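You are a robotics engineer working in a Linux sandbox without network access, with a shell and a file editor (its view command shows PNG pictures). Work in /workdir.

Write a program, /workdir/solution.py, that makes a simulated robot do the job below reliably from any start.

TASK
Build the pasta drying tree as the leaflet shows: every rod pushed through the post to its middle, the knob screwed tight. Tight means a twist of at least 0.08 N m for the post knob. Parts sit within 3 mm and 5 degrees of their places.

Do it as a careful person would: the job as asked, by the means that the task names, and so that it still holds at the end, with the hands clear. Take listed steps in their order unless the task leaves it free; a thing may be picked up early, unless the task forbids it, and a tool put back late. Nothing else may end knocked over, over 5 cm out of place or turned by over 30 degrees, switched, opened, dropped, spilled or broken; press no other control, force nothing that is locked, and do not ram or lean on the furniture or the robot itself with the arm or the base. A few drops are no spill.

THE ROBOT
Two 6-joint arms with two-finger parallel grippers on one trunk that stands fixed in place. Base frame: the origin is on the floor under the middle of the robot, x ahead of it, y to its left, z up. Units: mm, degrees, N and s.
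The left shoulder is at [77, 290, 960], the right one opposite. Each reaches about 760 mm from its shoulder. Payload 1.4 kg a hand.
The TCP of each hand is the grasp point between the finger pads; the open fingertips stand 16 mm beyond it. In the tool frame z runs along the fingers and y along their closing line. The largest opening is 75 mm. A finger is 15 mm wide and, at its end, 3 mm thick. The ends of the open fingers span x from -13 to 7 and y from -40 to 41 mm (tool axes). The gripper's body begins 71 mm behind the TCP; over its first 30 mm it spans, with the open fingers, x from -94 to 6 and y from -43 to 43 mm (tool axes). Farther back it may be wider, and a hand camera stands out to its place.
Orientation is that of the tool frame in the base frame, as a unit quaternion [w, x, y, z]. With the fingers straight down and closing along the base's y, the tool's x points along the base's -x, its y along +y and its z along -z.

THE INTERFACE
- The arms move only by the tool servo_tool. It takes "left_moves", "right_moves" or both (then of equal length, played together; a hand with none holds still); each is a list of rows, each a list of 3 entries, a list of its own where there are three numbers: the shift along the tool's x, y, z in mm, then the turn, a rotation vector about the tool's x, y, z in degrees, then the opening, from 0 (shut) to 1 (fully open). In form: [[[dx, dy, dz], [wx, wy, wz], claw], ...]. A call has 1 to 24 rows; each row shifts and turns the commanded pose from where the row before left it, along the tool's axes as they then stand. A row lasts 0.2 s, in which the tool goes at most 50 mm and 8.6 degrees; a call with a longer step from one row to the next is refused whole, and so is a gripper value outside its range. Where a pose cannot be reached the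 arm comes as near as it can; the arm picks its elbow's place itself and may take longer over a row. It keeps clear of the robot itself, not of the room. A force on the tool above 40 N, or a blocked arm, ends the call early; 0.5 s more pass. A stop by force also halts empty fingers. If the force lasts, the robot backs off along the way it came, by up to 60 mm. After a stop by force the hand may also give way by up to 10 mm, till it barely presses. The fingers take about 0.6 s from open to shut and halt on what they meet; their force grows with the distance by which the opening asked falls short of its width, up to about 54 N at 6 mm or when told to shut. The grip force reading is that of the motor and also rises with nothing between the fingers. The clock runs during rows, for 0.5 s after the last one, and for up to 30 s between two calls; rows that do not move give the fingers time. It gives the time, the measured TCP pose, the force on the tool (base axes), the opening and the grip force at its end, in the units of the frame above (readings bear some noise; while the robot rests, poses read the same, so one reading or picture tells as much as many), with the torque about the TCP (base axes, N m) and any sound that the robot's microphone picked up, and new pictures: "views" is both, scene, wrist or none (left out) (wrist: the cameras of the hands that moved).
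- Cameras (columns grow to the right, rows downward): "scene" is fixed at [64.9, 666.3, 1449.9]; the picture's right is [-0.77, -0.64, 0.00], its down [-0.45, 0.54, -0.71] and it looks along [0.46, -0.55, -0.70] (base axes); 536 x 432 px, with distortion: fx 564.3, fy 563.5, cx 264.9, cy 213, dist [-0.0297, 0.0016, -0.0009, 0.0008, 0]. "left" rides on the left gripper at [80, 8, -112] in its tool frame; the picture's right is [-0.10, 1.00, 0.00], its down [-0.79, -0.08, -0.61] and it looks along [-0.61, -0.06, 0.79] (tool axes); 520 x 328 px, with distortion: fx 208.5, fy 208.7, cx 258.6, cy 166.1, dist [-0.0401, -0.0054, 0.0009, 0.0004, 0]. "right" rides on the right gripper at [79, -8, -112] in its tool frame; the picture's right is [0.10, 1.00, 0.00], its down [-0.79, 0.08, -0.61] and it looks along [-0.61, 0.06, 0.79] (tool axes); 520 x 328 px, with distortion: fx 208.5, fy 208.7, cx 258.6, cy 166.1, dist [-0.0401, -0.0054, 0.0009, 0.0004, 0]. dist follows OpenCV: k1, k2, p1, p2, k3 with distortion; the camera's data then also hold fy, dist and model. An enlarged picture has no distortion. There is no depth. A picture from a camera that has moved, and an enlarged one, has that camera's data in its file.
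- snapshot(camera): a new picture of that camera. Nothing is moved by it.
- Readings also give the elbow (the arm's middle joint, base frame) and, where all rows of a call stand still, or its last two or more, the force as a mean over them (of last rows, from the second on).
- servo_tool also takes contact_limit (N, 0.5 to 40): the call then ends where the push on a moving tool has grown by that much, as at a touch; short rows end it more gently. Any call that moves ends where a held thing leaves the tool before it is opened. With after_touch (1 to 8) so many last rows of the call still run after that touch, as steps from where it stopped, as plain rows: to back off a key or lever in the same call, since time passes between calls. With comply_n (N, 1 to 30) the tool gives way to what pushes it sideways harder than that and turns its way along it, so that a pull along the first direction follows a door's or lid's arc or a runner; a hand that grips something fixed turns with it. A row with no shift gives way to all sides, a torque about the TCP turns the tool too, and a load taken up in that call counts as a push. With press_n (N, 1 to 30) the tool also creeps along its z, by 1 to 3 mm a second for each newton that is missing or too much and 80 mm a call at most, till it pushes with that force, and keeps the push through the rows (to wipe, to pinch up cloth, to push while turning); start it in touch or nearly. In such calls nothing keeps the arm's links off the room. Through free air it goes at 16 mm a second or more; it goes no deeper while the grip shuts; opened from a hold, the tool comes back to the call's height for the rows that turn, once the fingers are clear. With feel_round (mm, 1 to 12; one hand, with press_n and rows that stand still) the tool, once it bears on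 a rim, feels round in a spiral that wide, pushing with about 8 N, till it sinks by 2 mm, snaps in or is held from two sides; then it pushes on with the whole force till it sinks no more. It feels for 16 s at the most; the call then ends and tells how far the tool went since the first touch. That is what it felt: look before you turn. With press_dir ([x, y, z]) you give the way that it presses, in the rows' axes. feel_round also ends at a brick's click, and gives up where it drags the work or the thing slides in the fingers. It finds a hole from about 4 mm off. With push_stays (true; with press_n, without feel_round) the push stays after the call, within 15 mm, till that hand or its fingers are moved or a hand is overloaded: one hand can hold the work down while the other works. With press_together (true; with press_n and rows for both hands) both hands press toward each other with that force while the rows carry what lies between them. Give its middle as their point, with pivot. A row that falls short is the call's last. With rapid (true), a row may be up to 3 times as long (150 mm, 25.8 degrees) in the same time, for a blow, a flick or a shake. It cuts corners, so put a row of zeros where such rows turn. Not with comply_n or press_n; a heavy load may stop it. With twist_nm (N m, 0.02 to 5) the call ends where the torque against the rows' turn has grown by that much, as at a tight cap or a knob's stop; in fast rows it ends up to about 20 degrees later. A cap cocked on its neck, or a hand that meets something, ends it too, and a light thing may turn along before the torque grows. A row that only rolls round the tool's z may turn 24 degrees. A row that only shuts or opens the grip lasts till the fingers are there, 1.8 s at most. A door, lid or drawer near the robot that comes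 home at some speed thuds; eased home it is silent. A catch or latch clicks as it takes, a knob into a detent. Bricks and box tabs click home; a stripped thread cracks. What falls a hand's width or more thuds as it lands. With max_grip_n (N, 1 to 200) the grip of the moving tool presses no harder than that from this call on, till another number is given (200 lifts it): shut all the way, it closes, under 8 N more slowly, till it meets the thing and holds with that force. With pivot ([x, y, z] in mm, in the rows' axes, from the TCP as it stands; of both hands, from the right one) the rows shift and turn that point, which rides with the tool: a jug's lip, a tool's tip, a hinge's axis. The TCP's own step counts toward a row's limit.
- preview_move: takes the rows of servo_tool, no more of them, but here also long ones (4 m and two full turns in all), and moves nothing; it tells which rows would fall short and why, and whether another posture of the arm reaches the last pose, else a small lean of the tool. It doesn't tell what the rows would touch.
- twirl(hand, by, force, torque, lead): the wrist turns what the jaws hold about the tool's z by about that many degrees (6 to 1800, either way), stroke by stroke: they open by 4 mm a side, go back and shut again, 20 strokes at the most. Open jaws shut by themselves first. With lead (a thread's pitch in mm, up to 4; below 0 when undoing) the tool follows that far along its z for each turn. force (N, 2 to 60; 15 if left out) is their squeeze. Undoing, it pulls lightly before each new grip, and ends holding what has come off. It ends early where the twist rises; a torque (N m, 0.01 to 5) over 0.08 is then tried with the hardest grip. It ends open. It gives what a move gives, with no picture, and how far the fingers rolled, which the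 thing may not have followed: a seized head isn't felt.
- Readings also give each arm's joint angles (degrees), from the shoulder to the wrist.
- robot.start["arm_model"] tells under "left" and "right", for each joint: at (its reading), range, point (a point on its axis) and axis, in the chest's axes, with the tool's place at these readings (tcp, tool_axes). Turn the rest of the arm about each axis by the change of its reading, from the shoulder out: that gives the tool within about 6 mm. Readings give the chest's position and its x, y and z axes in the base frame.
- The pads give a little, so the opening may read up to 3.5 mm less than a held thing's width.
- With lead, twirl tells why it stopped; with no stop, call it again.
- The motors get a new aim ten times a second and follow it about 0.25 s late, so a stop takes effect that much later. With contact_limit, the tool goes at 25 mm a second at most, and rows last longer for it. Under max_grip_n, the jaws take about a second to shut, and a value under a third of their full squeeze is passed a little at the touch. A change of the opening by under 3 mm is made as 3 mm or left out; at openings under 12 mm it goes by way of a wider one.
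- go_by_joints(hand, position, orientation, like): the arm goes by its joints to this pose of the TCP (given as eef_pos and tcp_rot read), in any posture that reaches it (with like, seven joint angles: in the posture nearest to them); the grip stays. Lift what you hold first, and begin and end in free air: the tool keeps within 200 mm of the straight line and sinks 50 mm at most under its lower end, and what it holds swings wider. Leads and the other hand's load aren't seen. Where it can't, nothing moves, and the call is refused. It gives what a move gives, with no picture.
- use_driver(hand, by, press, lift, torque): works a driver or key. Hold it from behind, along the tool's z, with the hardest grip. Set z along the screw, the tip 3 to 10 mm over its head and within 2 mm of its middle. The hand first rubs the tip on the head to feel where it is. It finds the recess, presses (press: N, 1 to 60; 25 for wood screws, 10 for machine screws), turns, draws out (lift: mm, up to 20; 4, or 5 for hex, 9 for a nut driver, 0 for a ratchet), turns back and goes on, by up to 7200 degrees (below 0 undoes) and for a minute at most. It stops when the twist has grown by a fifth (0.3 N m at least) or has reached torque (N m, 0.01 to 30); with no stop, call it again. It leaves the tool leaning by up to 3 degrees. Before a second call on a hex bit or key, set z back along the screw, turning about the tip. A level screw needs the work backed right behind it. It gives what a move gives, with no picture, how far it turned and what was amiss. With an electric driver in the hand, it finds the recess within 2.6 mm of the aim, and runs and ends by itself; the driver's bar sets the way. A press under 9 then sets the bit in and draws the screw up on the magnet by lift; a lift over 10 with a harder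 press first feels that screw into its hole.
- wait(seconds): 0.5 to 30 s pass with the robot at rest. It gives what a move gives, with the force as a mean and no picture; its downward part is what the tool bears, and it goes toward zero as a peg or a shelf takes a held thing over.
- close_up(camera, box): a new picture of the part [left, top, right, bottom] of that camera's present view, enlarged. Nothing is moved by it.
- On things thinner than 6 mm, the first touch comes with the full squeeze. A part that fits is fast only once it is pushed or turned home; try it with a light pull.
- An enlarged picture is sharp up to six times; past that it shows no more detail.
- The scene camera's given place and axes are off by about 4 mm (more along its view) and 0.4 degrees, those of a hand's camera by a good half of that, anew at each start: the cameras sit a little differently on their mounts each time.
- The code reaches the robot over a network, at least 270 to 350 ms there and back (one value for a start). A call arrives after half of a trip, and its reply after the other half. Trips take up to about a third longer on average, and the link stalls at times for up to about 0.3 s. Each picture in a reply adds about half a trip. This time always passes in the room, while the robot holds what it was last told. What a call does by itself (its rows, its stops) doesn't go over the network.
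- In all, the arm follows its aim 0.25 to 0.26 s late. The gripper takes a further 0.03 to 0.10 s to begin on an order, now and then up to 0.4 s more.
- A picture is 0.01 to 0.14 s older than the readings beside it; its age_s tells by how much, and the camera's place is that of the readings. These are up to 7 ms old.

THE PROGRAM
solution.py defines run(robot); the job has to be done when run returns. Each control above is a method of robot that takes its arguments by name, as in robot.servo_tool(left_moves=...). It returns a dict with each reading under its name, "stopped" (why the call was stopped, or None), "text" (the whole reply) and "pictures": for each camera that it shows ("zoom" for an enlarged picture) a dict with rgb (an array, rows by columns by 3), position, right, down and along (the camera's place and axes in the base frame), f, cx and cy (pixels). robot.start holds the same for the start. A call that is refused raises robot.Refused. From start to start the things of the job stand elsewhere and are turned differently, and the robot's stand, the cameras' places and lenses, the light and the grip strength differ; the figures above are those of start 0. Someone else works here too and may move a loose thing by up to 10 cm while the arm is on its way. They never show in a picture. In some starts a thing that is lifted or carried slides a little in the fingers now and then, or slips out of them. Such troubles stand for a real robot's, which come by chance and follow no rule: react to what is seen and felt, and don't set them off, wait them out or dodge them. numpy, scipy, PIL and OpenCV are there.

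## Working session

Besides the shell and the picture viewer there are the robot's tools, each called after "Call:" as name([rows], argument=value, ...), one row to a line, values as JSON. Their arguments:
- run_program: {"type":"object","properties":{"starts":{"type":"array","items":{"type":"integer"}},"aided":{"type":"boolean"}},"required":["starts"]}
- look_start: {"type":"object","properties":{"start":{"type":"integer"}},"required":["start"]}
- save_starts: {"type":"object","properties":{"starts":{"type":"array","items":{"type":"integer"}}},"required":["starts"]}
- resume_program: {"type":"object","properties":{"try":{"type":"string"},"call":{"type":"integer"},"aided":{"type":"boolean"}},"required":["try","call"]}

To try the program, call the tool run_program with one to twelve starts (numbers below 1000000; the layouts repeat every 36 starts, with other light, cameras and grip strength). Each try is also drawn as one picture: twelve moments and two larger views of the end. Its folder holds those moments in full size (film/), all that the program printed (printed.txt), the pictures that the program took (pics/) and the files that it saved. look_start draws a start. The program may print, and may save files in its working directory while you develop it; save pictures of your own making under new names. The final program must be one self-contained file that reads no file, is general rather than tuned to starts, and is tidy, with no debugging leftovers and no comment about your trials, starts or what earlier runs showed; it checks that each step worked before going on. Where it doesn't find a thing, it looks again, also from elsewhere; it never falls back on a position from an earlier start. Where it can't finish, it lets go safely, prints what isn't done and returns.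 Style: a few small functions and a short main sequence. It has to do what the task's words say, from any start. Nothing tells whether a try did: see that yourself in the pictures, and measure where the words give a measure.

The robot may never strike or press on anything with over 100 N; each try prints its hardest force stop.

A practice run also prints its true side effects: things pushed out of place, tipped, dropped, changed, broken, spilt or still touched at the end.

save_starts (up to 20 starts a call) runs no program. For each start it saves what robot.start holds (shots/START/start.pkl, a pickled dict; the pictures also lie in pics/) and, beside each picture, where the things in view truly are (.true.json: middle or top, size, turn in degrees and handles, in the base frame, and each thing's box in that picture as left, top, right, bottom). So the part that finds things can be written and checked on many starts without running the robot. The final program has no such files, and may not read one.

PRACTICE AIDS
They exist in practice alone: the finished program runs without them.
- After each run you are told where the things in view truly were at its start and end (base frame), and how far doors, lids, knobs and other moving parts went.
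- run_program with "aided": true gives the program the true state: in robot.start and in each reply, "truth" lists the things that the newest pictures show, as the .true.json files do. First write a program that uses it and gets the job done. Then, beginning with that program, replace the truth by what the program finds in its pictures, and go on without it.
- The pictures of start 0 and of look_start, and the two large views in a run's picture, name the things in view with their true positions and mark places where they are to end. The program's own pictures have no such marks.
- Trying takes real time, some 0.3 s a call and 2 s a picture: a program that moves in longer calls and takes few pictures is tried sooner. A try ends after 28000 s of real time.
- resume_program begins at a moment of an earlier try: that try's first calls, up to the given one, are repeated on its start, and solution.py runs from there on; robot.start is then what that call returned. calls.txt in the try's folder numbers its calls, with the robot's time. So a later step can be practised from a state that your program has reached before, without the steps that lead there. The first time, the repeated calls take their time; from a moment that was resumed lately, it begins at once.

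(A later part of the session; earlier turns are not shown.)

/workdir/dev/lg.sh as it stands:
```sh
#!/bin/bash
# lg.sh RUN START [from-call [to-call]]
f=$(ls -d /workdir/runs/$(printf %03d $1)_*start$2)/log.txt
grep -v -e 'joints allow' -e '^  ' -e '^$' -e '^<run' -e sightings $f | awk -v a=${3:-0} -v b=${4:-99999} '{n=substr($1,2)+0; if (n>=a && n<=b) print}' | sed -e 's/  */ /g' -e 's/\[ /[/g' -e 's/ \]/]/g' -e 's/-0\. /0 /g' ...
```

```bash
cd /workdir; bash dev/lg.sh 52 157 | grep "rod at\|trim\|moved\|rings\|TROUBLE" | awk '/rod at/{printf "%s:%s/%s/%s ", $4,$6,$8,$10; n++; if(n%8==0) print $1; next}{print}' | cut -c1-220 | head -70
```

```text
[1228] rings -52.4 20.2
130:0.7/0.15/1.0 150:1.2/0.14/1.0 230:-0.3/0.13/-0.0 170:0.5/0.12/0.9 210:-0.6/0.09/-0.0 270:-0.7/0.14/-0.0 190:-0.2/0.11/-0.0 250:52.1/0.19/52.3 [1228]
130:0.9/0.12/1.0 150:1.0/0.25/1.0 230:-0.4/0.20/-0.0 170:0.5/0.19/0.9 210:-0.7/0.11/-0.0 270:-0.8/0.13/-0.0 190:-0.3/0.13/-0.0 250:52.1/0.61/52.3 [1240]
[1240] trim 250 20.0 right 22.3 [405.6 -70.7 1026 -96.1 88.4 14.8]
[1257] moved [0.3 3 -19.9]
[1271] rings -19.5 15.4
130:0.7/0.14/0.3 150:1.1/0.14/1.0 230:-0.4/0.08/-1.4 170:0.5/0.15/0.9 210:-0.7/0.10/-0.8 270:-0.9/0.12/-1.0 190:-0.3/0.09/-0.9 250:51.3/0.13/51.2 [1271]
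130:0.7/0.12/0.3 150:1.1/0.20/1.0 230:-0.4/0.16/-1.4 170:0.4/0.19/0.9 210:-0.8/0.10/-0.8 270:-0.9/0.12/-1.0 190:-0.5/0.12/-0.9 250:50.4/0.55/51.2 [1283]
[1283] trim 250 20.0 right 22.3 [406.7 -72 1026 -97.2 87.4 15.5]
[1299] moved [0.4 3.6 -20.1]
[1313] rings -18.5 11.2
130:0.7/0.12/0.9 150:1.2/0.13/0.9 230:-0.4/0.11/-0.7 170:0.4/0.11/-0.0 210:-0.7/0.08/-0.8 270:-0.9/0.11/-1.0 190:-0.3/0.10/-0.9 250:50.8/0.18/51.1 [1313]
130:0.7/0.10/0.9 150:1.0/0.22/0.9 230:-0.5/0.18/-0.7 170:0.4/0.20/-0.0 210:-0.7/0.10/-0.8 270:-0.9/0.10/-1.0 190:-0.4/0.10/-0.9 250:49.7/0.69/51.1 [1325]
130:0.8/0.21/0.9 150:1.1/0.15/0.9 230:-0.4/0.12/-0.7 170:0.4/0.11/-0.0 210:-0.7/0.15/-0.8 270:-0.7/0.32/-1.0 190:-0.3/0.15/-0.9 250:50.8/0.14/51.1 [1338]
[1338] trim 250 20.0 right 22.3 [406.4 -74.2 1026 -97.3 87.3 15.5]
[1356] moved [0.2 3.4 -19.9]
[1370] rings -12.6 7.0
130:0.8/0.13/0.3 150:1.2/0.15/0.9 230:-0.4/0.11/-0.7 170:0.5/0.13/0.9 210:-0.6/0.10/-0.7 270:-0.8/0.12/-1.0 190:-0.3/0.10/-0.9 250:49.8/0.27/50.0 [1370]
130:0.8/0.12/0.3 150:1.1/0.22/0.9 230:-0.4/0.18/-0.7 170:0.4/0.22/0.9 210:-0.8/0.12/-0.7 270:-0.9/0.12/-1.0 190:-0.4/0.11/-0.9 250:49.2/0.75/50.0 [1382]
[1382] trim 250 20.0 right 22.3 [407.3 -77.5 1026 -98.7 85.8 16.4]
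[1399] moved [-0.4 3.8 -20.4]
130:0.7/0.13/0.9 150:1.3/0.21/1.3 230:-0.4/0.11/-0.0 170:0.4/0.10/-0.0 210:-0.7/0.09/-0.7 270:-0.9/0.14/-1.0 190:-0.3/0.10/-0.0 250:49.8/0.40/50.0 [1415]
130:0.8/0.12/0.9 150:1.1/0.22/1.3 230:-0.4/0.15/-0.0 170:0.4/0.23/-0.0 210:-0.7/0.14/-0.7 270:-0.8/0.12/-1.0 190:-0.4/0.11/-0.0 250:49.9/0.64/50.0 [1428]
[1428] trim 250 20.0 right 22.3 [408.1 -78.6 1026 -99.7 84.8 17.1]
[1446] moved [-0.5 3.8 -19.9]
[1460] rings -17.0 6.0
130:0.8/0.11/1.3 150:1.1/0.13/0.9 230:-0.4/0.09/-0.0 170:0.6/0.11/0.9 210:-0.7/0.09/-0.0 270:-1.0/0.10/-1.0 190:-0.3/0.10/-0.0 250:48.4/0.42/49.0 [1460]
130:0.7/0.12/1.3 150:1.0/0.22/0.9 230:-0.5/0.12/-0.0 170:0.5/0.19/0.9 210:-0.8/0.14/-0.0 270:-0.9/0.11/-1.0 190:-0.5/0.09/-0.0 250:48.7/0.70/49.0 [1472]
[1472] trim 250 20.0 right 22.3 [407.8 -82.8 1026 -100.3 84.1 17.5]
[1489] moved [-0.5 3.9 -19.3]
[1491] TROUBLE the rods do not stay at their middles true_rods:2213
[1506] rings 8.4 13.1
[1506] rings -17.9 6.6
130:0.7/0.12/0.9 150:1.1/0.14/1.8 230:-0.4/0.10/-0.0 170:0.5/0.14/-0.0 210:-0.7/0.11/-1.4 270:-10.5/1.34/-1.0 190:-0.2/0.12/-0.0 250:48.0/0.18/49.0 [1506]
130:0.8/0.14/0.9 150:1.2/0.20/1.8 230:-0.4/0.12/-0.0 170:0.5/0.27/-0.0 210:-0.7/0.13/-1.4 270:-0.9/0.13/-1.0 190:-0.4/0.12/-0.0 250:48.8/0.48/49.0 [1520]
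130:0.8/0.23/0.9 150:1.1/0.10/1.8 230:-0.4/0.11/-0.0 170:0.5/0.12/-0.0 210:-0.6/0.17/-1.4 270:-0.7/0.40/-1.0 190:-0.2/0.16/-0.0 250:48.5/0.13/49.0 [1535]
[1535] trim 250 20.0 right 22.3 [407.6 -84.5 1026 -100.8 83.6 17.9]
[1555] moved [0 3.7 -20]
[1571] rings -17.3 5.6
130:0.7/0.14/0.9 150:1.3/0.14/1.3 230:-0.4/0.11/-0.0 170:0.4/0.13/-0.0 210:-0.7/0.09/-0.0 270:-0.8/0.12/-0.0 190:-0.3/0.11/-0.0 250:47.9/0.17/48.1 [1571]
130:0.8/0.13/0.9 150:1.2/0.20/1.3 230:-0.4/0.17/-0.0 170:0.4/0.26/-0.0 210:-0.6/0.14/-0.0 270:-0.8/0.16/-0.0 190:-0.3/0.10/-0.0 250:46.9/1.07/48.1 [1583]
[1583] trim 250 20.0 right 22.3 [409.2 -86.3 1026 -101.6 82.8 18.4]
[1601] moved [0.3 3.6 -20]
[1617] rings -16.3 6.0
130:0.8/0.10/1.3 150:1.0/0.13/0.9 230:-0.4/0.08/-0.0 170:0.4/0.14/0.9 210:-0.6/0.08/-0.7 270:-0.9/0.10/-1.0 190:-0.4/0.10/-0.0 250:45.9/0.33/46.1 [1617]
130:0.8/0.11/1.3 150:1.1/0.20/0.9 230:-0.4/0.14/-0.0 170:0.4/0.24/0.9 210:-0.7/0.13/-0.7 270:-0.8/0.11/-1.0 190:-0.4/0.10/-0.0 250:46.2/0.61/46.1 [1631]
[1631] trim 250 20.0 right 21.8 [409.6 -88.8 1026 -102.2 82.1 18.8]
[1649] moved [-0.7 3.9 -19.5]
130:0.8/0.13/1.3 150:1.2/0.15/1.3 230:-0.4/0.10/-0.0 170:0.5/0.12/0.9 210:-0.6/0.08/-0.0 270:-0.8/0.13/-0.0 190:-0.3/0.09/-0.0 250:43.3/0.79/46.1 [1665]
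130:0.8/0.14/1.3 150:1.0/0.19/1.3 230:-0.5/0.13/-0.0 170:0.6/0.25/0.9 210:-0.6/0.14/-0.0 270:-0.8/0.10/-0.0 190:-0.3/0.09/-0.0 250:45.1/0.77/46.1 [1677]
130:0.8/0.21/1.3 150:1.2/0.11/1.3 230:-0.4/0.12/-0.0 170:0.6/0.11/0.9 210:-0.6/0.13/-0.0 270:-1.0/0.44/-0.0 190:-0.3/0.16/-0.0 250:45.9/0.15/46.1 [1691]
[1691] trim 250 20.0 right 21.1 [408.9 -90.7 1026 -102.5 81.8 19]
[1710] moved [-0.9 3.8 -20.4]
130:0.8/0.15/0.0 150:1.3/0.16/1.8 230:-0.3/0.11/-0.7 170:0.5/0.18/-0.0 210:-0.6/0.10/-1.4 270:-0.8/0.15/-1.0 190:-0.2/0.12/-0.9 250:20.6/0.80/45.2 [1724]
[1736] rings 9.0 0.2
130:0.7/0.10/0.0 150:1.2/0.18/1.8 230:-0.4/0.13/-0.7 170:0.4/0.23/-0.0 210:-0.7/0.13/-1.4 270:-0.8/0.09/-1.0 190:-0.3/0.10/-0.9 250:10.7/2.77/45.2 [1736]
[1749] rings -33.5 13.8
130:1.0/0.24/0.0 150:1.1/0.11/1.8 230:-0.4/0.12/-0.7 170:0.6/0.10/-0.0 210:-0.5/0.11/-1.4 270:-0.5/0.32/-1.0 190:-0.3/0.16/-0.9 250:45.0/0.15/45.1 [1749]
[1749] trim 250 20.0 left 22.3 [398.7 134 1026 98.3 86.2 -16.2]
[1770] moved [0.3 -4 -19.4]
130:0.6/0.17/0.9 150:1.3/0.16/0.9 230:-0.4/0.11/-0.0 170:0.3/0.18/-0.0 210:-0.7/0.11/-1.4 270:-0.9/0.17/-1.0 190:-0.3/0.13/-0.0 250:-7.6/0.41/44.1 [1784]
[1796] TROUBLE the rod is not where it was true_rods:2208 crept_rods:2151 sight_rods:2142 see_rods:2035 observe:2502 observe:1358
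[1811] rings -9.4 18.6
[1811] rings -51.8 11.3
130:0.9/0.15/1.2 150:1.2/0.14/1.9 230:-0.4/0.13/2.5 170:0.5/0.15/-2.2 210:-0.6/0.10/-5.4 270:-0.9/0.14/-4.6 190:-0.3/0.12/0.4 250:43.9/0.23/51.6 [1811]
130:0.8/0.13/1.2 150:1.1/0.22/1.9 230:-0.3/0.16/2.2 170:0.4/0.22/-2.2 210:-0.8/0.12/-5.5 270:-0.8/0.13/-5.0 190:-0.3/0.12/0.2 250:43.7/0.53/51.6 [1823]
[1823] trim 250 20.0 right 22.3 [403.8 -79.9 1026 -89.9 77.5 26]
[1840] moved [-0.2 5 -20.4]
[1854] rings -9.3 23.6
[1854] rings -20.3 29.7
```

```bash
cd /workdir; bash dev/lg.sh 52 157 1850 | grep "rod at 250\|trim\|moved\|TROUBLE" | awk '/rod at/{printf "%s/%s ", $6,$10; next}{print}' | cut -c1-170 | grep -v "^\[.*moved" | tail -22; grep -n "def settle" -A14 src/m3_arm.py; grep -n "def glide" -A22 src/m3_arm.py; tail -2 runs/052_start157/log.txt | cut -c1-200
```

```text
42.5/42.1 41.5/42.1 [1912] trim 250 20.0 right 22.3 [393.2 -97.7 1026 -95.5 89 14.4]
41.6/42.0 40.8/42.0 [1958] trim 250 20.0 right 22.3 [395.4 -100.6 1026 -96.2 88.4 14.8]
39.7/40.0 40.3/40.0 [2002] trim 250 20.0 right 22.3 [396.2 -102.6 1026 -96.9 87.6 15.3]
39.5/40.0 39.7/40.0 [2046] trim 250 20.0 right 22.3 [395.5 -106.2 1026 -97.3 87.2 15.5]
[2066] TROUBLE the rods do not stay at their middles true_rods:2213
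37.6/39.0 38.1/39.0 [2094] trim 250 20.0 right 22.3 [395.2 -109.9 1026 -97.5 87 15.7]
38.8/38.0 38.3/38.0 [2137] trim 250 20.0 right 22.3 [396.8 -109 1026 -98.2 86.3 16.1]
37.1/38.0 38.1/38.0 [2181] trim 250 20.0 right 21.6 [396.2 -111.1 1026 -98.9 85.6 16.6]
18.2/38.0 36.9/38.0 37.4/38.0 [2238] trim 250 20.0 right 21.7 [396.7 -113.3 1026 -99 85.5 16.6]
16.9/37.0 16.2/37.0 [2284] trim 250 16.6 left 22.3 [403.5 115.9 1026 101.8 82.5 -18.5]
35.9/35.0 36.3/35.0 [2328] trim 250 20.0 right 21.1 [397.4 -116.5 1026 -99.4 85.1 16.9]
[2347] TROUBLE the rods do not stay at their middles true_rods:2213
35.1/35.0 36.4/35.0 35.2/35.0 [2388] trim 250 20.0 left 20.8 [403.5 134.2 1026 101.7 82.6 -18.4]
32.8/33.0 33.8/33.0 31.6/33.0 [2448] trim 250 20.0 left 21.4 [403.2 131.6 1026 101.6 82.7 -18.4]
2.1/26.0 27.4/26.0 26.4/26.0 [2510] trim 250 20.0 left 22.3 [402.5 125.4 1026 101.6 82.7 -18.4]
24.2/24.0 23.7/24.0 [2559] trim 250 20.0 left 22.3 [402.5 121.5 1026 101.6 82.8 -18.4]
20.7/21.0 21.6/21.0 [2606] trim 250 20.0 left 22.3 [400.8 119.2 1026 101 83.4 -18]
19.9/19.0 19.3/19.0 [2649] trim 250 19.6 left 22.3 [401 117.5 1026 100.9 83.5 -17.9]
[2669] TROUBLE the rods do not stay at their middles true_rods:2213
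17.5/17.0 17.5/17.0 [2696] trim 250 17.5 left 22.3 [399.9 113.2 1026 101 83.4 -18]
15.9/16.0 16.6/16.0 [2743] trim 250 16.3 left 22.3 [401.6 110.8 1026 101.1 83.3 -18]
1.6/1.0 
204:    def settle(self, pose, tolerance):
205-        """Makes up for what friction kept the tool short of a pose."""
206-        for _ in range(3):
207-            if norm((pose - self.tool)[:3, 3]) > tolerance:
208-                self.glide(shift((pose - self.tool)[:3, 3] * .8) @ self.wanted)
209-
210-    def close_in(self, end, run_up):
211-        """Comes to a pose from a run-up in the joints, so that each stops out of a steady motion."""
212-        b = self.ik(end)
213-        out = np.linspace(self.goal + self.offset, b + run_up, 4)[1:]
214-        self.play(np.vstack([out, np.linspace(b + run_up, b, 6), b]))
215-
216-    def run_up(self, start, end):
217-        step = self.ik(start) - self.ik(end)
218-        return np.copysign(np.maximum(np.abs(step), 1.2), step)
200:    def glide(self, *poses, step=12, **options):
201-        path = self.straight([self.wanted, *poses], step)
202-        self.play(np.vstack([path, path[-1]]), **options)
203-
204-    def settle(self, pose, tolerance):
205-        """Makes up for what friction kept the tool short of a pose."""
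206-        for _ in range(3):
207-            if norm((pose - self.tool)[:3, 3]) > tolerance:
208-                self.glide(shift((pose - self.tool)[:3, 3] * .8) @ self.wanted)
209-
210-    def close_in(self, end, run_up):
211-        """Comes to a pose from a run-up in the joints, so that each stops out of a steady motion."""
212-        b = self.ik(end)
213-        out = np.linspace(self.goal + self.offset, b + run_up, 4)[1:]
214-        self.play(np.vstack([out, np.linspace(b + run_up, b, 6), b]))
215-
216-    def run_up(self, start, end):
217-        step = self.ik(start) - self.ik(end)
218-        return np.copysign(np.maximum(np.abs(step), 1.2), step)
219-
220-    def sweep(self, *stations):
221-        """Goes by the joints through the stations, easing in and out."""
222-        stations = [self.goal + self.offset, *stations]
[2775] === checkpoint 14 call 2775 t 5266.4 real 2852 cpu 965
[2775] === DONE
```

```bash
cd /workdir; cp -r src old/src_053; python3 dev/build.py; wc -l solution.py; head -30 solution.py; grep -n "log(\|#dev\|truth\|open(" solution.py; cp solution.py old/solution_053.py
```

```text
2393 lines
dev? 389 warm, red = np.log(rgb[..., 0] / rgb[..., 2]), np.log(rgb[..., 0] / rgb[..., 1])
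dev? 399 red = np.log(c[:, 0] / c[:, 1])
dev? 427 warm, red, light = np.log([c[..., 0] / c[..., 2], c[..., 0] / c[..., 1], c.mean(
dev? 447 hidden = (grey[:, near].max(1) > .7) | (light[:, near].max(1) < np.log(40))
unused local fingers_shape eye
undefined []
2392 solution.py
"""Builds the pasta drying tree: two feet, the post, eight rods and the knob.

Poses are 4 x 4 matrices in the base frame; units are mm, degrees, N and s.
Parts are measured by fitting their known outlines to edges in the pictures.
"""
import collections
import contextlib
import copy
import functools
import itertools

import cv2
import numpy as np
from numpy.linalg import inv, norm
from scipy.optimize import least_squares
from scipy.spatial.distance import cdist
from scipy.spatial.transform import Rotation


class Trouble(Exception):
    """A step did not work."""


class Lost(Trouble):
    """A search came to nothing."""


class Missing(Trouble):
    """A part is not where it was last seen."""

389:    warm, red = np.log(rgb[..., 0] / rgb[..., 2]), np.log(rgb[..., 0] / rgb[..., 1])
399:    red = np.log(c[:, 0] / c[:, 1])
427:    warm, red, light = np.log([c[..., 0] / c[..., 2], c[..., 0] / c[..., 1], c.mean(2)])
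447:    hidden = (grey[:, near].max(1) > .7) | (light[:, near].max(1) < np.log(40))
```

Call:
run_program(starts=[20,21,22,23,24,25,26,27,28,29,30,31], aided=false)

```text
start 20: the program ran to its end; ended at 2422 s after 1506 calls; force stops 0; side effects: none; picture: runs/053_start20/film.png
truly, at the start (base frame, mm): lower foot middle [464.0, 27.0, 764.0], turned -115.0 degrees; cross foot middle [454.0, 197.0, 764.0], turned 6.0 degrees; drilled post middle [620.0, -19.0, 774.0], turned -137.0 degrees; drying rod middle [482.0, 331.0, 765.0], turned 0.0 degrees; drying rod middle [482.0, 291.0, 765.0], turned 0.0 degrees; drying rod middle [482.0, 251.0, 765.0], turned 0.0 degrees; drying rod middle [482.0, -219.0, 765.0], turned 0.0 degrees; drying rod middle [482.0, -259.0, 765.0], turned 0.0 degrees; drying rod middle [482.0, -299.0, 765.0], turned 0.0 degrees; drying rod middle [482.0, -339.0, 765.0], turned 0.0 degrees; drying rod middle [482.0, -379.0, 765.0], turned 0.0 degrees; post knob middle [331.0, -120.0, 771.0], turned 64.0 degrees; dowel board middle [482.0, -24.0, 757.0], turned -90.0 degrees
truly, at the end (base frame, mm): lower foot middle [413.0, 9.0, 764.0], turned 172.0 degrees; cross foot middle [413.0, 9.0, 764.0], turned -98.0 degrees; drilled post middle [413.0, 9.0, 916.0], turned 171.0 degrees; drying rod middle [414.0, 9.0, 1025.0], turned 58.0 degrees; drying rod middle [413.0, 9.0, 1045.0], turned -32.0 degrees; drying rod middle [413.0, 9.0, 965.0], turned -54.0 degrees; drying rod middle [412.0, 9.0, 905.0], turned -11.0 degrees; drying rod middle [413.0, 9.0, 945.0], turned 35.0 degrees; drying rod middle [413.0, 9.0, 925.0], turned -100.0 degrees; drying rod middle [414.0, 9.0, 985.0], turned 12.0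 degrees; drying rod middle [413.0, 8.0, 1005.0], turned -77.0 degrees; post knob middle [413.0, 9.0, 1085.0], turned -51.0 degrees
the post is not where it was
The tree is built.

start 21: the program ran to its end; ended at 824 s after 455 calls; force stops 0; side effects: none; picture: runs/053_start21/film.png
truly, at the start (base frame, mm): lower foot middle [375.0, -10.0, 764.0], turned -108.0 degrees; cross foot middle [208.0, 47.0, 764.0], turned -85.0 degrees; drilled post middle [469.0, -75.0, 774.0], turned -136.0 degrees; drying rod middle [325.0, 273.0, 765.0], turned 1.0 degrees; drying rod middle [325.0, 233.0, 765.0], turned 1.0 degrees; drying rod middle [326.0, 193.0, 765.0], turned 1.0 degrees; drying rod middle [335.0, -277.0, 765.0], turned 1.0 degrees; drying rod middle [336.0, -317.0, 765.0], turned 1.0 degrees; drying rod middle [336.0, -357.0, 765.0], turned 1.0 degrees; drying rod middle [337.0, -397.0, 765.0], turned 1.0 degrees; drying rod middle [338.0, -437.0, 765.0], turned 1.0 degrees; post knob middle [235.0, -179.0, 771.0], turned 150.0 degrees; dowel board middle [331.0, -82.0, 757.0], turned -89.0 degrees; drying tree leaflet middle [654.0, 19.0, 873.0], turned -98.0 degrees
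truly, at the end (base frame, mm): lower foot middle [327.0, 48.0, 764.0], turned -120.0 degrees; cross foot middle [208.0, 47.0, 764.0], turned -85.0 degrees; drilled post middle [469.0, -75.0, 774.0], turned -136.0 degrees; drying rod middle [325.0, 273.0, 765.0], turned 1.0 degrees; drying rod middle [325.0, 233.0, 765.0], turned 1.0 degrees; drying rod middle [326.0, 193.0, 765.0], turned 1.0 degrees; drying rod middle [335.0, -277.0, 765.0], turned 1.0 degrees; drying rod middle [336.0, -317.0, 765.0], turned 1.0 degrees; drying rod middle [336.0, -357.0, 765.0], turned 1.0 degrees; drying rod middle [337.0, -397.0, 765.0], turned 1.0 degrees; drying rod middle [338.0, -437.0, 765.0], turned 1.0 degrees; post knob middle [235.0, -179.0, 771.0], turned 150.0 degrees; dowel board middle [331.0, -82.0, 757.0], turned -89.0 degrees
the cross foot cannot be moved
the cross foot cannot be moved
the cross foot cannot be moved
the cross foot cannot be moved
the cross foot cannot be moved
the cross foot cannot be moved
the cross foot cannot be moved
the cross foot cannot be moved
the cross foot cannot be moved
the cross foot cannot be moved
the cross foot cannot be moved
the cross foot cannot be moved
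the cross foot cannot be moved
the cross foot cannot be moved
the cross foot cannot be moved
the cross foot cannot be moved
the cross foot cannot be moved
the cross foot cannot be moved
the cross foot cannot be moved
the cross foot cannot be moved
the cross foot cannot be moved
the cross foot cannot be moved
the cross foot cannot be moved
Not done: mount the cross foot, stand the post, fit rod 1, fit rod 2, fit rod 3, fit rod 4, fit rod 5, fit rod 6, fit rod 7, fit rod 8, centre the rods, screw the knob on, centre the rods again, tighten the knob, check the rods

start 22: the program ran to its end; ended at 843 s after 461 calls; force stops 8, the hardest at 40 N; side effects: none; picture: runs/053_start22/film.png
truly, at the start (base frame, mm): lower foot middle [219.0, 433.0, 764.0], turned -132.0 degrees; cross foot middle [138.0, 489.0, 764.0], turned 46.0 degrees; drilled post middle [399.0, 472.0, 774.0], turned -91.0 degrees; drying rod middle [50.0, 614.0, 765.0], turned 46.0 degrees; drying rod middle [79.0, 586.0, 765.0], turned 46.0 degrees; drying rod middle [108.0, 559.0, 765.0], turned 46.0 degrees; drying rod middle [448.0, 234.0, 765.0], turned 46.0 degrees; drying rod middle [477.0, 206.0, 765.0], turned 46.0 degrees; drying rod middle [506.0, 179.0, 765.0], turned 46.0 degrees; drying rod middle [535.0, 151.0, 765.0], turned 46.0 degrees; drying rod middle [564.0, 124.0, 765.0], turned 46.0 degrees; post knob middle [273.0, 275.0, 771.0], turned -69.0 degrees; dowel board middle [307.0, 369.0, 757.0], turned -44.0 degrees; drying tree leaflet middle [397.0, 728.0, 873.0], turned -44.0 degrees
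truly, at the end (base frame, mm): lower foot middle [219.0, 433.0, 764.0], turned -132.0 degrees; cross foot middle [138.0, 489.0, 764.0], turned 46.0 degrees; drilled post middle [399.0, 472.0, 774.0], turned -91.0 degrees; drying rod middle [50.0, 614.0, 765.0], turned 46.0 degrees; drying rod middle [79.0, 586.0, 765.0], turned 46.0 degrees; drying rod middle [108.0, 559.0, 765.0], turned 46.0 degrees; drying rod middle [448.0, 234.0, 765.0], turned 46.0 degrees; drying rod middle [477.0, 206.0, 765.0], turned 46.0 degrees; drying rod middle [506.0, 179.0, 765.0], turned 46.0 degrees; drying rod middle [535.0, 151.0, 765.0], turned 46.0 degrees; drying rod middle [564.0, 124.0, 765.0], turned 46.0 degrees; post knob middle [273.0, 275.0, 771.0], turned -69.0 degrees; dowel board middle [307.0, 369.0, 757.0], turned -44.0 degrees; left garden door middle [253.0, -598.0, 1023.0], turned to 0.0 degrees (shut 0.0, open 95.0)
truly, parts that move: left garden door turns from 0 (shut) to 95 (open) degrees: 0 at the start, 0 to 0 on the way, 0 at the end; left garden door handle turns from 0 (shut) to 45 (open) degrees: -0 at the start, -0 to -0 on the way, -0 at the end
the board was not found
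the board was not found
the board was not found
the board was not found
the board was not found
the board was not found
Not done: find the parts, choose the site, lay the lower foot, mount the cross foot, stand the post, fit rod 1, fit rod 2, fit rod 3, fit rod 4, fit rod 5, fit rod 6, fit rod 7, fit rod 8, centre the rods, screw the knob on, centre the rods again, tighten the knob, check the rods

start 23: the program ran to its end; ended at 2588 s after 1598 calls; force stops 0; side effects: none; picture: runs/053_start23/film.png
truly, at the start (base frame, mm): lower foot middle [360.0, -79.0, 764.0], turned 5.0 degrees; cross foot middle [372.0, 152.0, 764.0], turned 16.0 degrees; drilled post middle [574.0, -39.0, 774.0], turned -137.0 degrees; drying rod middle [437.0, 311.0, 765.0], turned 0.0 degrees; drying rod middle [437.0, 271.0, 765.0], turned 0.0 degrees; drying rod middle [437.0, 231.0, 765.0], turned 0.0 degrees; drying rod middle [436.0, -239.0, 765.0], turned 0.0 degrees; drying rod middle [436.0, -279.0, 765.0], turned 0.0 degrees; drying rod middle [436.0, -319.0, 765.0], turned 0.0 degrees; drying rod middle [436.0, -359.0, 765.0], turned 0.0 degrees; drying rod middle [436.0, -399.0, 765.0], turned 0.0 degrees; post knob middle [406.0, -194.0, 771.0], turned 76.0 degrees; apple middle [198.0, 654.0, 827.0], turned -160.0 degrees; mandarin middle [189.0, 679.0, 878.0], turned 160.0 degrees; orange middle [131.0, 628.0, 832.0], turned -86.0 degrees; apple middle [124.0, 674.0, 891.0], turned -2.0 degrees
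truly, at the end (base frame, mm): lower foot middle [383.0, 2.0, 764.0], turned 104.0 degrees; cross foot middle [383.0, 2.0, 764.0], turned 15.0 degrees; drilled post middle [383.0, 2.0, 916.0], turned -77.0 degrees; drying rod middle [382.0, 1.0, 1005.0], turned 36.0 degrees; drying rod middle [382.0, 1.0, 965.0], turned 58.0 degrees; drying rod middle [383.0, 2.0, 905.0], turned -77.0 degrees; drying rod middle [383.0, 2.0, 925.0], turned 14.0 degrees; drying rod middle [384.0, 0.0, 985.0], turned -54.0 degrees; drying rod middle [382.0, 3.0, 945.0], turned -31.0 degrees; drying rod middle [383.0, 2.0, 1025.0], turned -8.0 degrees; drying rod middle [383.0, 2.0, 1045.0], turned -100.0 degrees; post knob middle [383.0, 2.0, 1085.0], turned 14.0 degrees; orange middle [131.0, 628.0, 832.0], turned -86.0 degrees; mandarin middle [189.0, 679.0, 878.0], turned 160.0 degrees; apple middle [124.0, 674.0, 891.0], turned -2.0 degrees; dowel board middle [436.0, -44.0, 757.0], turned -90.0 degrees
the post does not go in
The tree is built.

start 24: the program ran to its end; ended at 2846 s after 1773 calls; force stops 0; side effects: none; picture: runs/053_start24/film.png
truly, at the start (base frame, mm): lower foot middle [538.0, 119.0, 764.0], turned 99.0 degrees; cross foot middle [396.0, 204.0, 764.0], turned 89.0 degrees; drilled post middle [665.0, 58.0, 774.0], turned -138.0 degrees; drying rod middle [535.0, 411.0, 765.0], turned -1.0 degrees; drying rod middle [534.0, 371.0, 765.0], turned -1.0 degrees; drying rod middle [533.0, 331.0, 765.0], turned -1.0 degrees; drying rod middle [522.0, -139.0, 765.0], turned -1.0 degrees; drying rod middle [521.0, -179.0, 765.0], turned -1.0 degrees; drying rod middle [520.0, -219.0, 765.0], turned -1.0 degrees; drying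 rod middle [519.0, -259.0, 765.0], turned -1.0 degrees; drying rod middle [518.0, -299.0, 765.0], turned -1.0 degrees; post knob middle [510.0, -105.0, 771.0], turned 89.0 degrees; dowel board middle [527.0, 56.0, 757.0], turned -91.0 degrees
truly, at the end (base frame, mm): lower foot middle [458.0, 29.0, 764.0], turned 42.0 degrees; cross foot middle [458.0, 29.0, 764.0], turned 132.0 degrees; drilled post middle [458.0, 29.0, 916.0], turned -139.0 degrees; drying rod middle [458.0, 28.0, 1045.0], turned 18.0 degrees; drying rod middle [459.0, 28.0, 1005.0], turned -26.0 degrees; drying rod middle [458.0, 28.0, 965.0], turned -4.0 degrees; drying rod middle [458.0, 29.0, 905.0], turned 41.0 degrees; drying rod middle [457.0, 30.0, 925.0], turned -48.0 degrees; drying rod middle [458.0, 29.0, 945.0], turned -93.0 degrees; drying rod middle [458.0, 27.0, 1025.0], turned -71.0 degrees; drying rod middle [458.0, 30.0, 985.0], turned 64.0 degrees; post knob middle [458.0, 29.0, 1085.0], turned 176.0 degrees
the left arm was stopped: stopped in row 8 (left hand): the held thing left the tool; the commanded pose is now the measured one
the rod has swung in the hand
the knob does not go down
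The tree is built.

start 25: the program ran to its end; ended at 2775 s after 1678 calls; force stops 0; side effects: none; picture: runs/053_start25/film.png
truly, at the start (base frame, mm): lower foot middle [390.0, -29.0, 764.0], turned 121.0 degrees; cross foot middle [248.0, -14.0, 764.0], turned -78.0 degrees; drilled post middle [520.0, -69.0, 774.0], turned -137.0 degrees; drying rod middle [382.0, 281.0, 765.0], turned 0.0 degrees; drying rod middle [382.0, 241.0, 765.0], turned 0.0 degrees; drying rod middle [382.0, 201.0, 765.0], turned 0.0 degrees; drying rod middle [382.0, -269.0, 765.0], turned 0.0 degrees; drying rod middle [382.0, -309.0, 765.0], turned 0.0 degrees; drying rod middle [382.0, -349.0, 765.0], turned 0.0 degrees; drying rod middle [382.0, -389.0, 765.0], turned 0.0 degrees; drying rod middle [382.0, -429.0, 765.0], turned 0.0 degrees; post knob middle [434.0, -168.0, 771.0], turned 12.0 degrees; dowel board middle [382.0, -74.0, 757.0], turned -90.0 degrees
truly, at the end (base frame, mm): lower foot middle [370.0, 13.0, 764.0], turned -19.0 degrees; cross foot middle [370.0, 13.0, 764.0], turned -109.0 degrees; drilled post middle [370.0, 13.0, 916.0], turned 161.0 degrees; drying rod middle [372.0, 13.0, 985.0], turned 3.0 degrees; drying rod middle [369.0, 12.0, 945.0], turned 25.0 degrees; drying rod middle [370.0, 13.0, 905.0], turned -19.0 degrees; drying rod middle [370.0, 12.0, 1005.0], turned -85.0 degrees; drying rod middle [370.0, 12.0, 925.0], turned -108.0 degrees; drying rod middle [370.0, 13.0, 965.0], turned -63.0 degrees; drying rod middle [369.0, 12.0, 1025.0], turned -132.0 degrees; drying rod middle [370.0, 14.0, 1045.0], turned -41.0 degrees; post knob middle [370.0, 13.0, 1085.0], turned -46.0 degrees; dowel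 board middle [382.0, -74.0, 757.0], turned -90.0 degrees
the left arm was stopped: stopped in row 7 (left hand): the held thing left the tool; the commanded pose is now the measured one
The tree is built.

start 26: the program ran to its end; ended at 2847 s after 1516 calls; force stops 0; side effects: none; picture: runs/053_start26/film.png
truly, at the start (base frame, mm): lower foot middle [315.0, 81.0, 764.0], turned -105.0 degrees; cross foot middle [440.0, 82.0, 764.0], turned 79.0 degrees; drilled post middle [517.0, -32.0, 774.0], turned -137.0 degrees; drying rod middle [381.0, 319.0, 765.0], turned 0.0 degrees; drying rod middle [381.0, 279.0, 765.0], turned 0.0 degrees; drying rod middle [380.0, 239.0, 765.0], turned 0.0 degrees; drying rod middle [378.0, -231.0, 765.0], turned 0.0 degrees; drying rod middle [378.0, -271.0, 765.0], turned 0.0 degrees; drying rod middle [378.0, -311.0, 765.0], turned 0.0 degrees; drying rod middle [378.0, -351.0, 765.0], turned 0.0 degrees; drying rod middle [377.0, -391.0, 765.0], turned 0.0 degrees; post knob middle [567.0, -79.0, 759.0], turned -8.0 degrees; dowel board middle [379.0, -36.0, 757.0], turned -90.0 degrees
truly, at the end (base frame, mm): lower foot middle [368.0, 5.0, 764.0], turned -35.0 degrees; cross foot middle [368.0, 5.0, 764.0], turned 55.0 degrees; drilled post middle [368.0, 5.0, 916.0], turned -35.0 degrees; drying rod middle [368.0, 4.0, 1005.0], turned 78.0 degrees; drying rod middle [368.0, 5.0, 965.0], turned 100.0 degrees; drying rod middle [368.0, 4.0, 905.0], turned 145.0 degrees; drying rod middle [367.0, 3.0, 925.0], turned 55.0 degrees; drying rod middle [369.0, 5.0, 1025.0], turned 33.0 degrees; drying rod middle [369.0, 5.0, 945.0], turned 11.0 degrees; drying rod middle [367.0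, 5.0, 985.0], turned -12.0 degrees; drying rod middle [368.0, 5.0, 1045.0], turned -57.0 degrees; post knob middle [567.0, -79.0, 759.0], turned -8.0 degrees; dowel board middle [379.0, -36.0, 757.0], turned -90.0 degrees
the knob cannot be moved
the knob cannot be moved
the knob cannot be moved
the knob cannot be moved
the knob cannot be moved
the knob cannot be moved
the knob cannot be moved
the knob cannot be moved
the knob cannot be moved
the knob cannot be moved
the knob cannot be moved
the knob cannot be moved
the knob cannot be moved
the knob cannot be moved
the knob cannot be moved
the knob cannot be moved
Not done: screw the knob on, centre the rods again, tighten the knob, check the rods

start 27: the program ran to its end; ended at 2263 s after 1458 calls; force stops 0; side effects: none; picture: runs/053_start27/film.png
truly, at the start (base frame, mm): lower foot middle [397.0, -28.0, 764.0], turned -31.0 degrees; cross foot middle [421.0, 169.0, 764.0], turned 161.0 degrees; drilled post middle [615.0, -2.0, 774.0], turned -136.0 degrees; drying rod middle [469.0, 345.0, 765.0], turned 1.0 degrees; drying rod middle [470.0, 305.0, 765.0], turned 1.0 degrees; drying rod middle [471.0, 265.0, 765.0], turned 1.0 degrees; drying rod middle [481.0, -205.0, 765.0], turned 1.0 degrees; drying rod middle [482.0, -245.0, 765.0], turned 1.0 degrees; drying rod middle [483.0, -285.0, 765.0], turned 1.0 degrees; drying rod middle [484.0, -325.0, 765.0], turned 1.0 degrees; drying rod middle [485.0, -365.0, 765.0], turned 1.0 degrees; post knob middle [555.0, -97.0, 771.0], turned -67.0 degrees; dowel board middle [477.0, -10.0, 757.0], turned -89.0 degrees
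truly, at the end (base frame, mm): lower foot middle [401.0, 3.0, 764.0], turned -7.0 degrees; cross foot middle [402.0, 3.0, 764.0], turned 84.0 degrees; drilled post middle [402.0, 3.0, 916.0], turned -8.0 degrees; drying rod middle [402.0, 3.0, 945.0], turned -143.0 degrees; drying rod middle [401.0, 3.0, 985.0], turned 15.0 degrees; drying rod middle [401.0, 3.0, 905.0], turned -8.0 degrees; drying rod middle [402.0, 3.0, 925.0], turned -99.0 degrees; drying rod middle [403.0, 2.0, 965.0], turned -53.0 degrees; drying rod middle [402.0, 4.0, 1025.0], turned -120.0 degrees; drying rod middle [402.0, 2.0, 1005.0], turned -76.0 degrees; drying rod middle [403.0, 2.0, 1045.0], turned -31.0 degrees; post knob middle [402.0, 3.0, 1085.0], turned -125.0 degrees
The tree is built.

start 28: the program ran to its end; ended at 2792 s after 1645 calls; force stops 0; side effects: none; picture: runs/053_start28/film.png
truly, at the start (base frame, mm): lower foot middle [367.0, -63.0, 764.0], turned 75.0 degrees; cross foot middle [248.0, 48.0, 764.0], turned 78.0 degrees; drilled post middle [518.0, -5.0, 774.0], turned -136.0 degrees; drying rod middle [374.0, 343.0, 765.0], turned 1.0 degrees; drying rod middle [375.0, 303.0, 765.0], turned 1.0 degrees; drying rod middle [376.0, 263.0, 765.0], turned 1.0 degrees; drying rod middle [384.0, -207.0, 765.0], turned 1.0 degrees; drying rod middle [384.0, -247.0, 765.0], turned 1.0 degrees; drying rod middle [385.0, -287.0, 765.0], turned 1.0 degrees; drying rod middle [386.0, -327.0, 765.0], turned 1.0 degrees; drying rod middle [386.0, -367.0, 765.0], turned 1.0 degrees; post knob middle [233.0, -125.0, 771.0], turned 41.0 degrees; dowel board middle [380.0, -12.0, 757.0], turned -89.0 degrees; drying tree leaflet middle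 [680.0, 152.0, 873.0], turned -89.0 degrees
truly, at the end (base frame, mm): lower foot middle [360.0, -5.0, 764.0], turned 120.0 degrees; cross foot middle [360.0, -5.0, 764.0], turned 31.0 degrees; drilled post middle [360.0, -5.0, 916.0], turned -60.0 degrees; drying rod middle [361.0, -5.0, 1005.0], turned 51.0 degrees; drying rod middle [360.0, -6.0, 965.0], turned 74.0 degrees; drying rod middle [360.0, -5.0, 925.0], turned 29.0 degrees; drying rod middle [360.0, -5.0, 905.0], turned -61.0 degrees; drying rod middle [359.0, -5.0, 945.0], turned -17.0 degrees; drying rod middle [361.0, -6.0, 985.0], turned -38.0 degrees; drying rod middle [360.0, -4.0, 1045.0], turned -83.0 degrees; drying rod middle [360.0, -6.0, 1025.0], turned 7.0 degrees; post knob middle [360.0, -5.0, 1085.0], turned -46.0 degrees; dowel board middle [380.0, -12.0, 757.0], turned -89.0 degrees
the right arm was stopped: stopped in row 8 (right hand): the held thing left the tool; the commanded pose is now the measured one
The tree is built.

start 29: the program ran to its end; ended at 2790 s after 1684 calls; force stops 0; side effects: none; picture: runs/053_start29/film.png
truly, at the start (base frame, mm): lower foot middle [295.0, -113.0, 764.0], turned -109.0 degrees; cross foot middle [425.0, 160.0, 764.0], turned -175.0 degrees; drilled post middle [561.0, -59.0, 774.0], turned -137.0 degrees; drying rod middle [422.0, 291.0, 765.0], turned 0.0 degrees; drying rod middle [422.0, 251.0, 765.0], turned 0.0 degrees; drying rod middle [422.0, 211.0, 765.0], turned 0.0 degrees; drying rod middle [423.0, -259.0, 765.0], turned 0.0 degrees; drying rod middle [423.0, -299.0, 765.0], turned 0.0 degrees; drying rod middle [423.0, -339.0, 765.0], turned 0.0 degrees; drying rod middle [423.0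, -379.0, 765.0], turned 0.0 degrees; drying rod middle [424.0, -419.0, 765.0], turned 0.0 degrees; post knob middle [462.0, -215.0, 771.0], turned 34.0 degrees; dowel board middle [423.0, -64.0, 757.0], turned -90.0 degrees
truly, at the end (base frame, mm): lower foot middle [386.0, 9.0, 764.0], turned -95.0 degrees; cross foot middle [386.0, 10.0, 764.0], turned 176.0 degrees; drilled post middle [386.0, 9.0, 916.0], turned -95.0 degrees; drying rod middle [388.0, 10.0, 1005.0], turned 17.0 degrees; drying rod middle [387.0, 10.0, 965.0], turned 39.0 degrees; drying rod middle [386.0, 10.0, 905.0], turned 85.0 degrees; drying rod middle [386.0, 10.0, 925.0], turned -6.0 degrees; drying rod middle [386.0, 10.0, 945.0], turned -50.0 degrees; drying rod middle [386.0, 10.0, 1025.0], turned -28.0 degrees; drying rod middle [386.0, 10.0, 985.0], turned -72.0 degrees; drying rod middle [387.0, 10.0, 1045.0], turned -117.0 degrees; post knob middle [386.0, 9.0, 1085.0], turned -16.0 degrees; orange middle [131.0, 628.0, 832.0], turned -86.0 degrees; apple middle [198.0, 654.0, 827.0], turned -160.0 degrees; mandarin middle [189.0, 679.0, 878.0], turned 160.0 degrees; dowel board middle [423.0, -64.0, 757.0], turned -90.0 degrees
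The tree is built.

start 30: the program ran to its end; ended at 2631 s after 1640 calls; force stops 0; side effects: none; picture: runs/053_start30/film.png
truly, at the start (base frame, mm): lower foot middle [437.0, 113.0, 764.0], turned 121.0 degrees; cross foot middle [319.0, 172.0, 764.0], turned -86.0 degrees; drilled post middle [571.0, 53.0, 774.0], turned -137.0 degrees; drying rod middle [431.0, 402.0, 765.0], turned 0.0 degrees; drying rod middle [431.0, 362.0, 765.0], turned 0.0 degrees; drying rod middle [431.0, 322.0, 765.0], turned 0.0 degrees; drying rod middle [434.0, -148.0, 765.0], turned 0.0 degrees; drying rod middle [435.0, -188.0, 765.0], turned 0.0 degrees; drying rod middle [435.0, -228.0, 765.0], turned 0.0 degrees; drying rod middle [435.0, -268.0, 765.0], turned 0.0 degrees; drying rod middle [435.0, -308.0, 765.0], turned 0.0 degrees; post knob middle [265.0, -94.0, 771.0], turned -53.0 degrees; dowel board middle [433.0, 47.0, 757.0], turned -90.0 degrees
truly, at the end (base frame, mm): lower foot middle [391.0, 7.0, 764.0], turned 126.0 degrees; cross foot middle [391.0, 7.0, 764.0], turned 36.0 degrees; drilled post middle [391.0, 7.0, 916.0], turned -55.0 degrees; drying rod middle [392.0, 8.0, 1005.0], turned 57.0 degrees; drying rod middle [390.0, 7.0, 925.0], turned 34.0 degrees; drying rod middle [391.0, 7.0, 965.0], turned 80.0 degrees; drying rod middle [390.0, 8.0, 905.0], turned -54.0 degrees; drying rod middle [390.0, 7.0, 945.0], turned -11.0 degrees; drying rod middle [391.0, 7.0, 985.0], turned -33.0 degrees; drying rod middle [391.0, 7.0, 1025.0], turned 12.0 degrees; drying rod middle [390.0, 8.0, 1045.0], turned -78.0 degrees; post knob middle [391.0, 7.0, 1085.0], turned -107.0 degrees; dowel board middle [433.0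, 47.0, 757.0], turned -90.0 degrees
The tree is built.

start 31: the program ran to its end; ended at 2629 s after 1677 calls; force stops 0; side effects: none; picture: runs/053_start31/film.png
truly, at the start (base frame, mm): lower foot middle [319.0, -52.0, 764.0], turned -176.0 degrees; cross foot middle [257.0, 73.0, 764.0], turned -162.0 degrees; drilled post middle [460.0, -31.0, 774.0], turned -137.0 degrees; drying rod middle [321.0, 318.0, 765.0], turned 0.0 degrees; drying rod middle [321.0, 278.0, 765.0], turned 0.0 degrees; drying rod middle [321.0, 238.0, 765.0], turned 0.0 degrees; drying rod middle [323.0, -232.0, 765.0], turned 0.0 degrees; drying rod middle [323.0, -272.0, 765.0], turned 0.0 degrees; drying rod middle [323.0, -312.0, 765.0], turned 0.0 degrees; drying rod middle [323.0, -352.0, 765.0], turned 0.0 degrees; drying rod middle [323.0, -392.0, 765.0], turned 0.0 degrees; post knob middle [250.0, -187.0, 771.0], turned 88.0 degrees; dowel board middle [322.0, -37.0, 757.0], turned -90.0 degrees; drying tree leaflet middle [653.0, 187.0, 873.0], turned -92.0 degrees
truly, at the end (base frame, mm): lower foot middle [318.0, 4.0, 764.0], turned -55.0 degrees; cross foot middle [319.0, 4.0, 764.0], turned -145.0 degrees; drilled post middle [319.0, 4.0, 916.0], turned -56.0 degrees; drying rod middle [319.0, 4.0, 965.0], turned 79.0 degrees; drying rod middle [318.0, 3.0, 1005.0], turned 56.0 degrees; drying rod middle [318.0, 5.0, 905.0], turned 123.0 degrees; drying rod middle [319.0, 4.0, 1045.0], turned -79.0 degrees; drying rod middle [318.0, 4.0, 925.0], turned 35.0 degrees; drying rod middle [317.0, 5.0, 945.0], turned -10.0 degrees; drying rod middle [319.0, 4.0, 985.0], turned -33.0 degrees; drying rod middle [319.0, 4.0, 1025.0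], turned 11.0 degrees; post knob middle [319.0, 4.0, 1085.0], turned 27.0 degrees; dowel board middle [322.0, -37.0, 757.0], turned -90.0 degrees
The tree is built.
```

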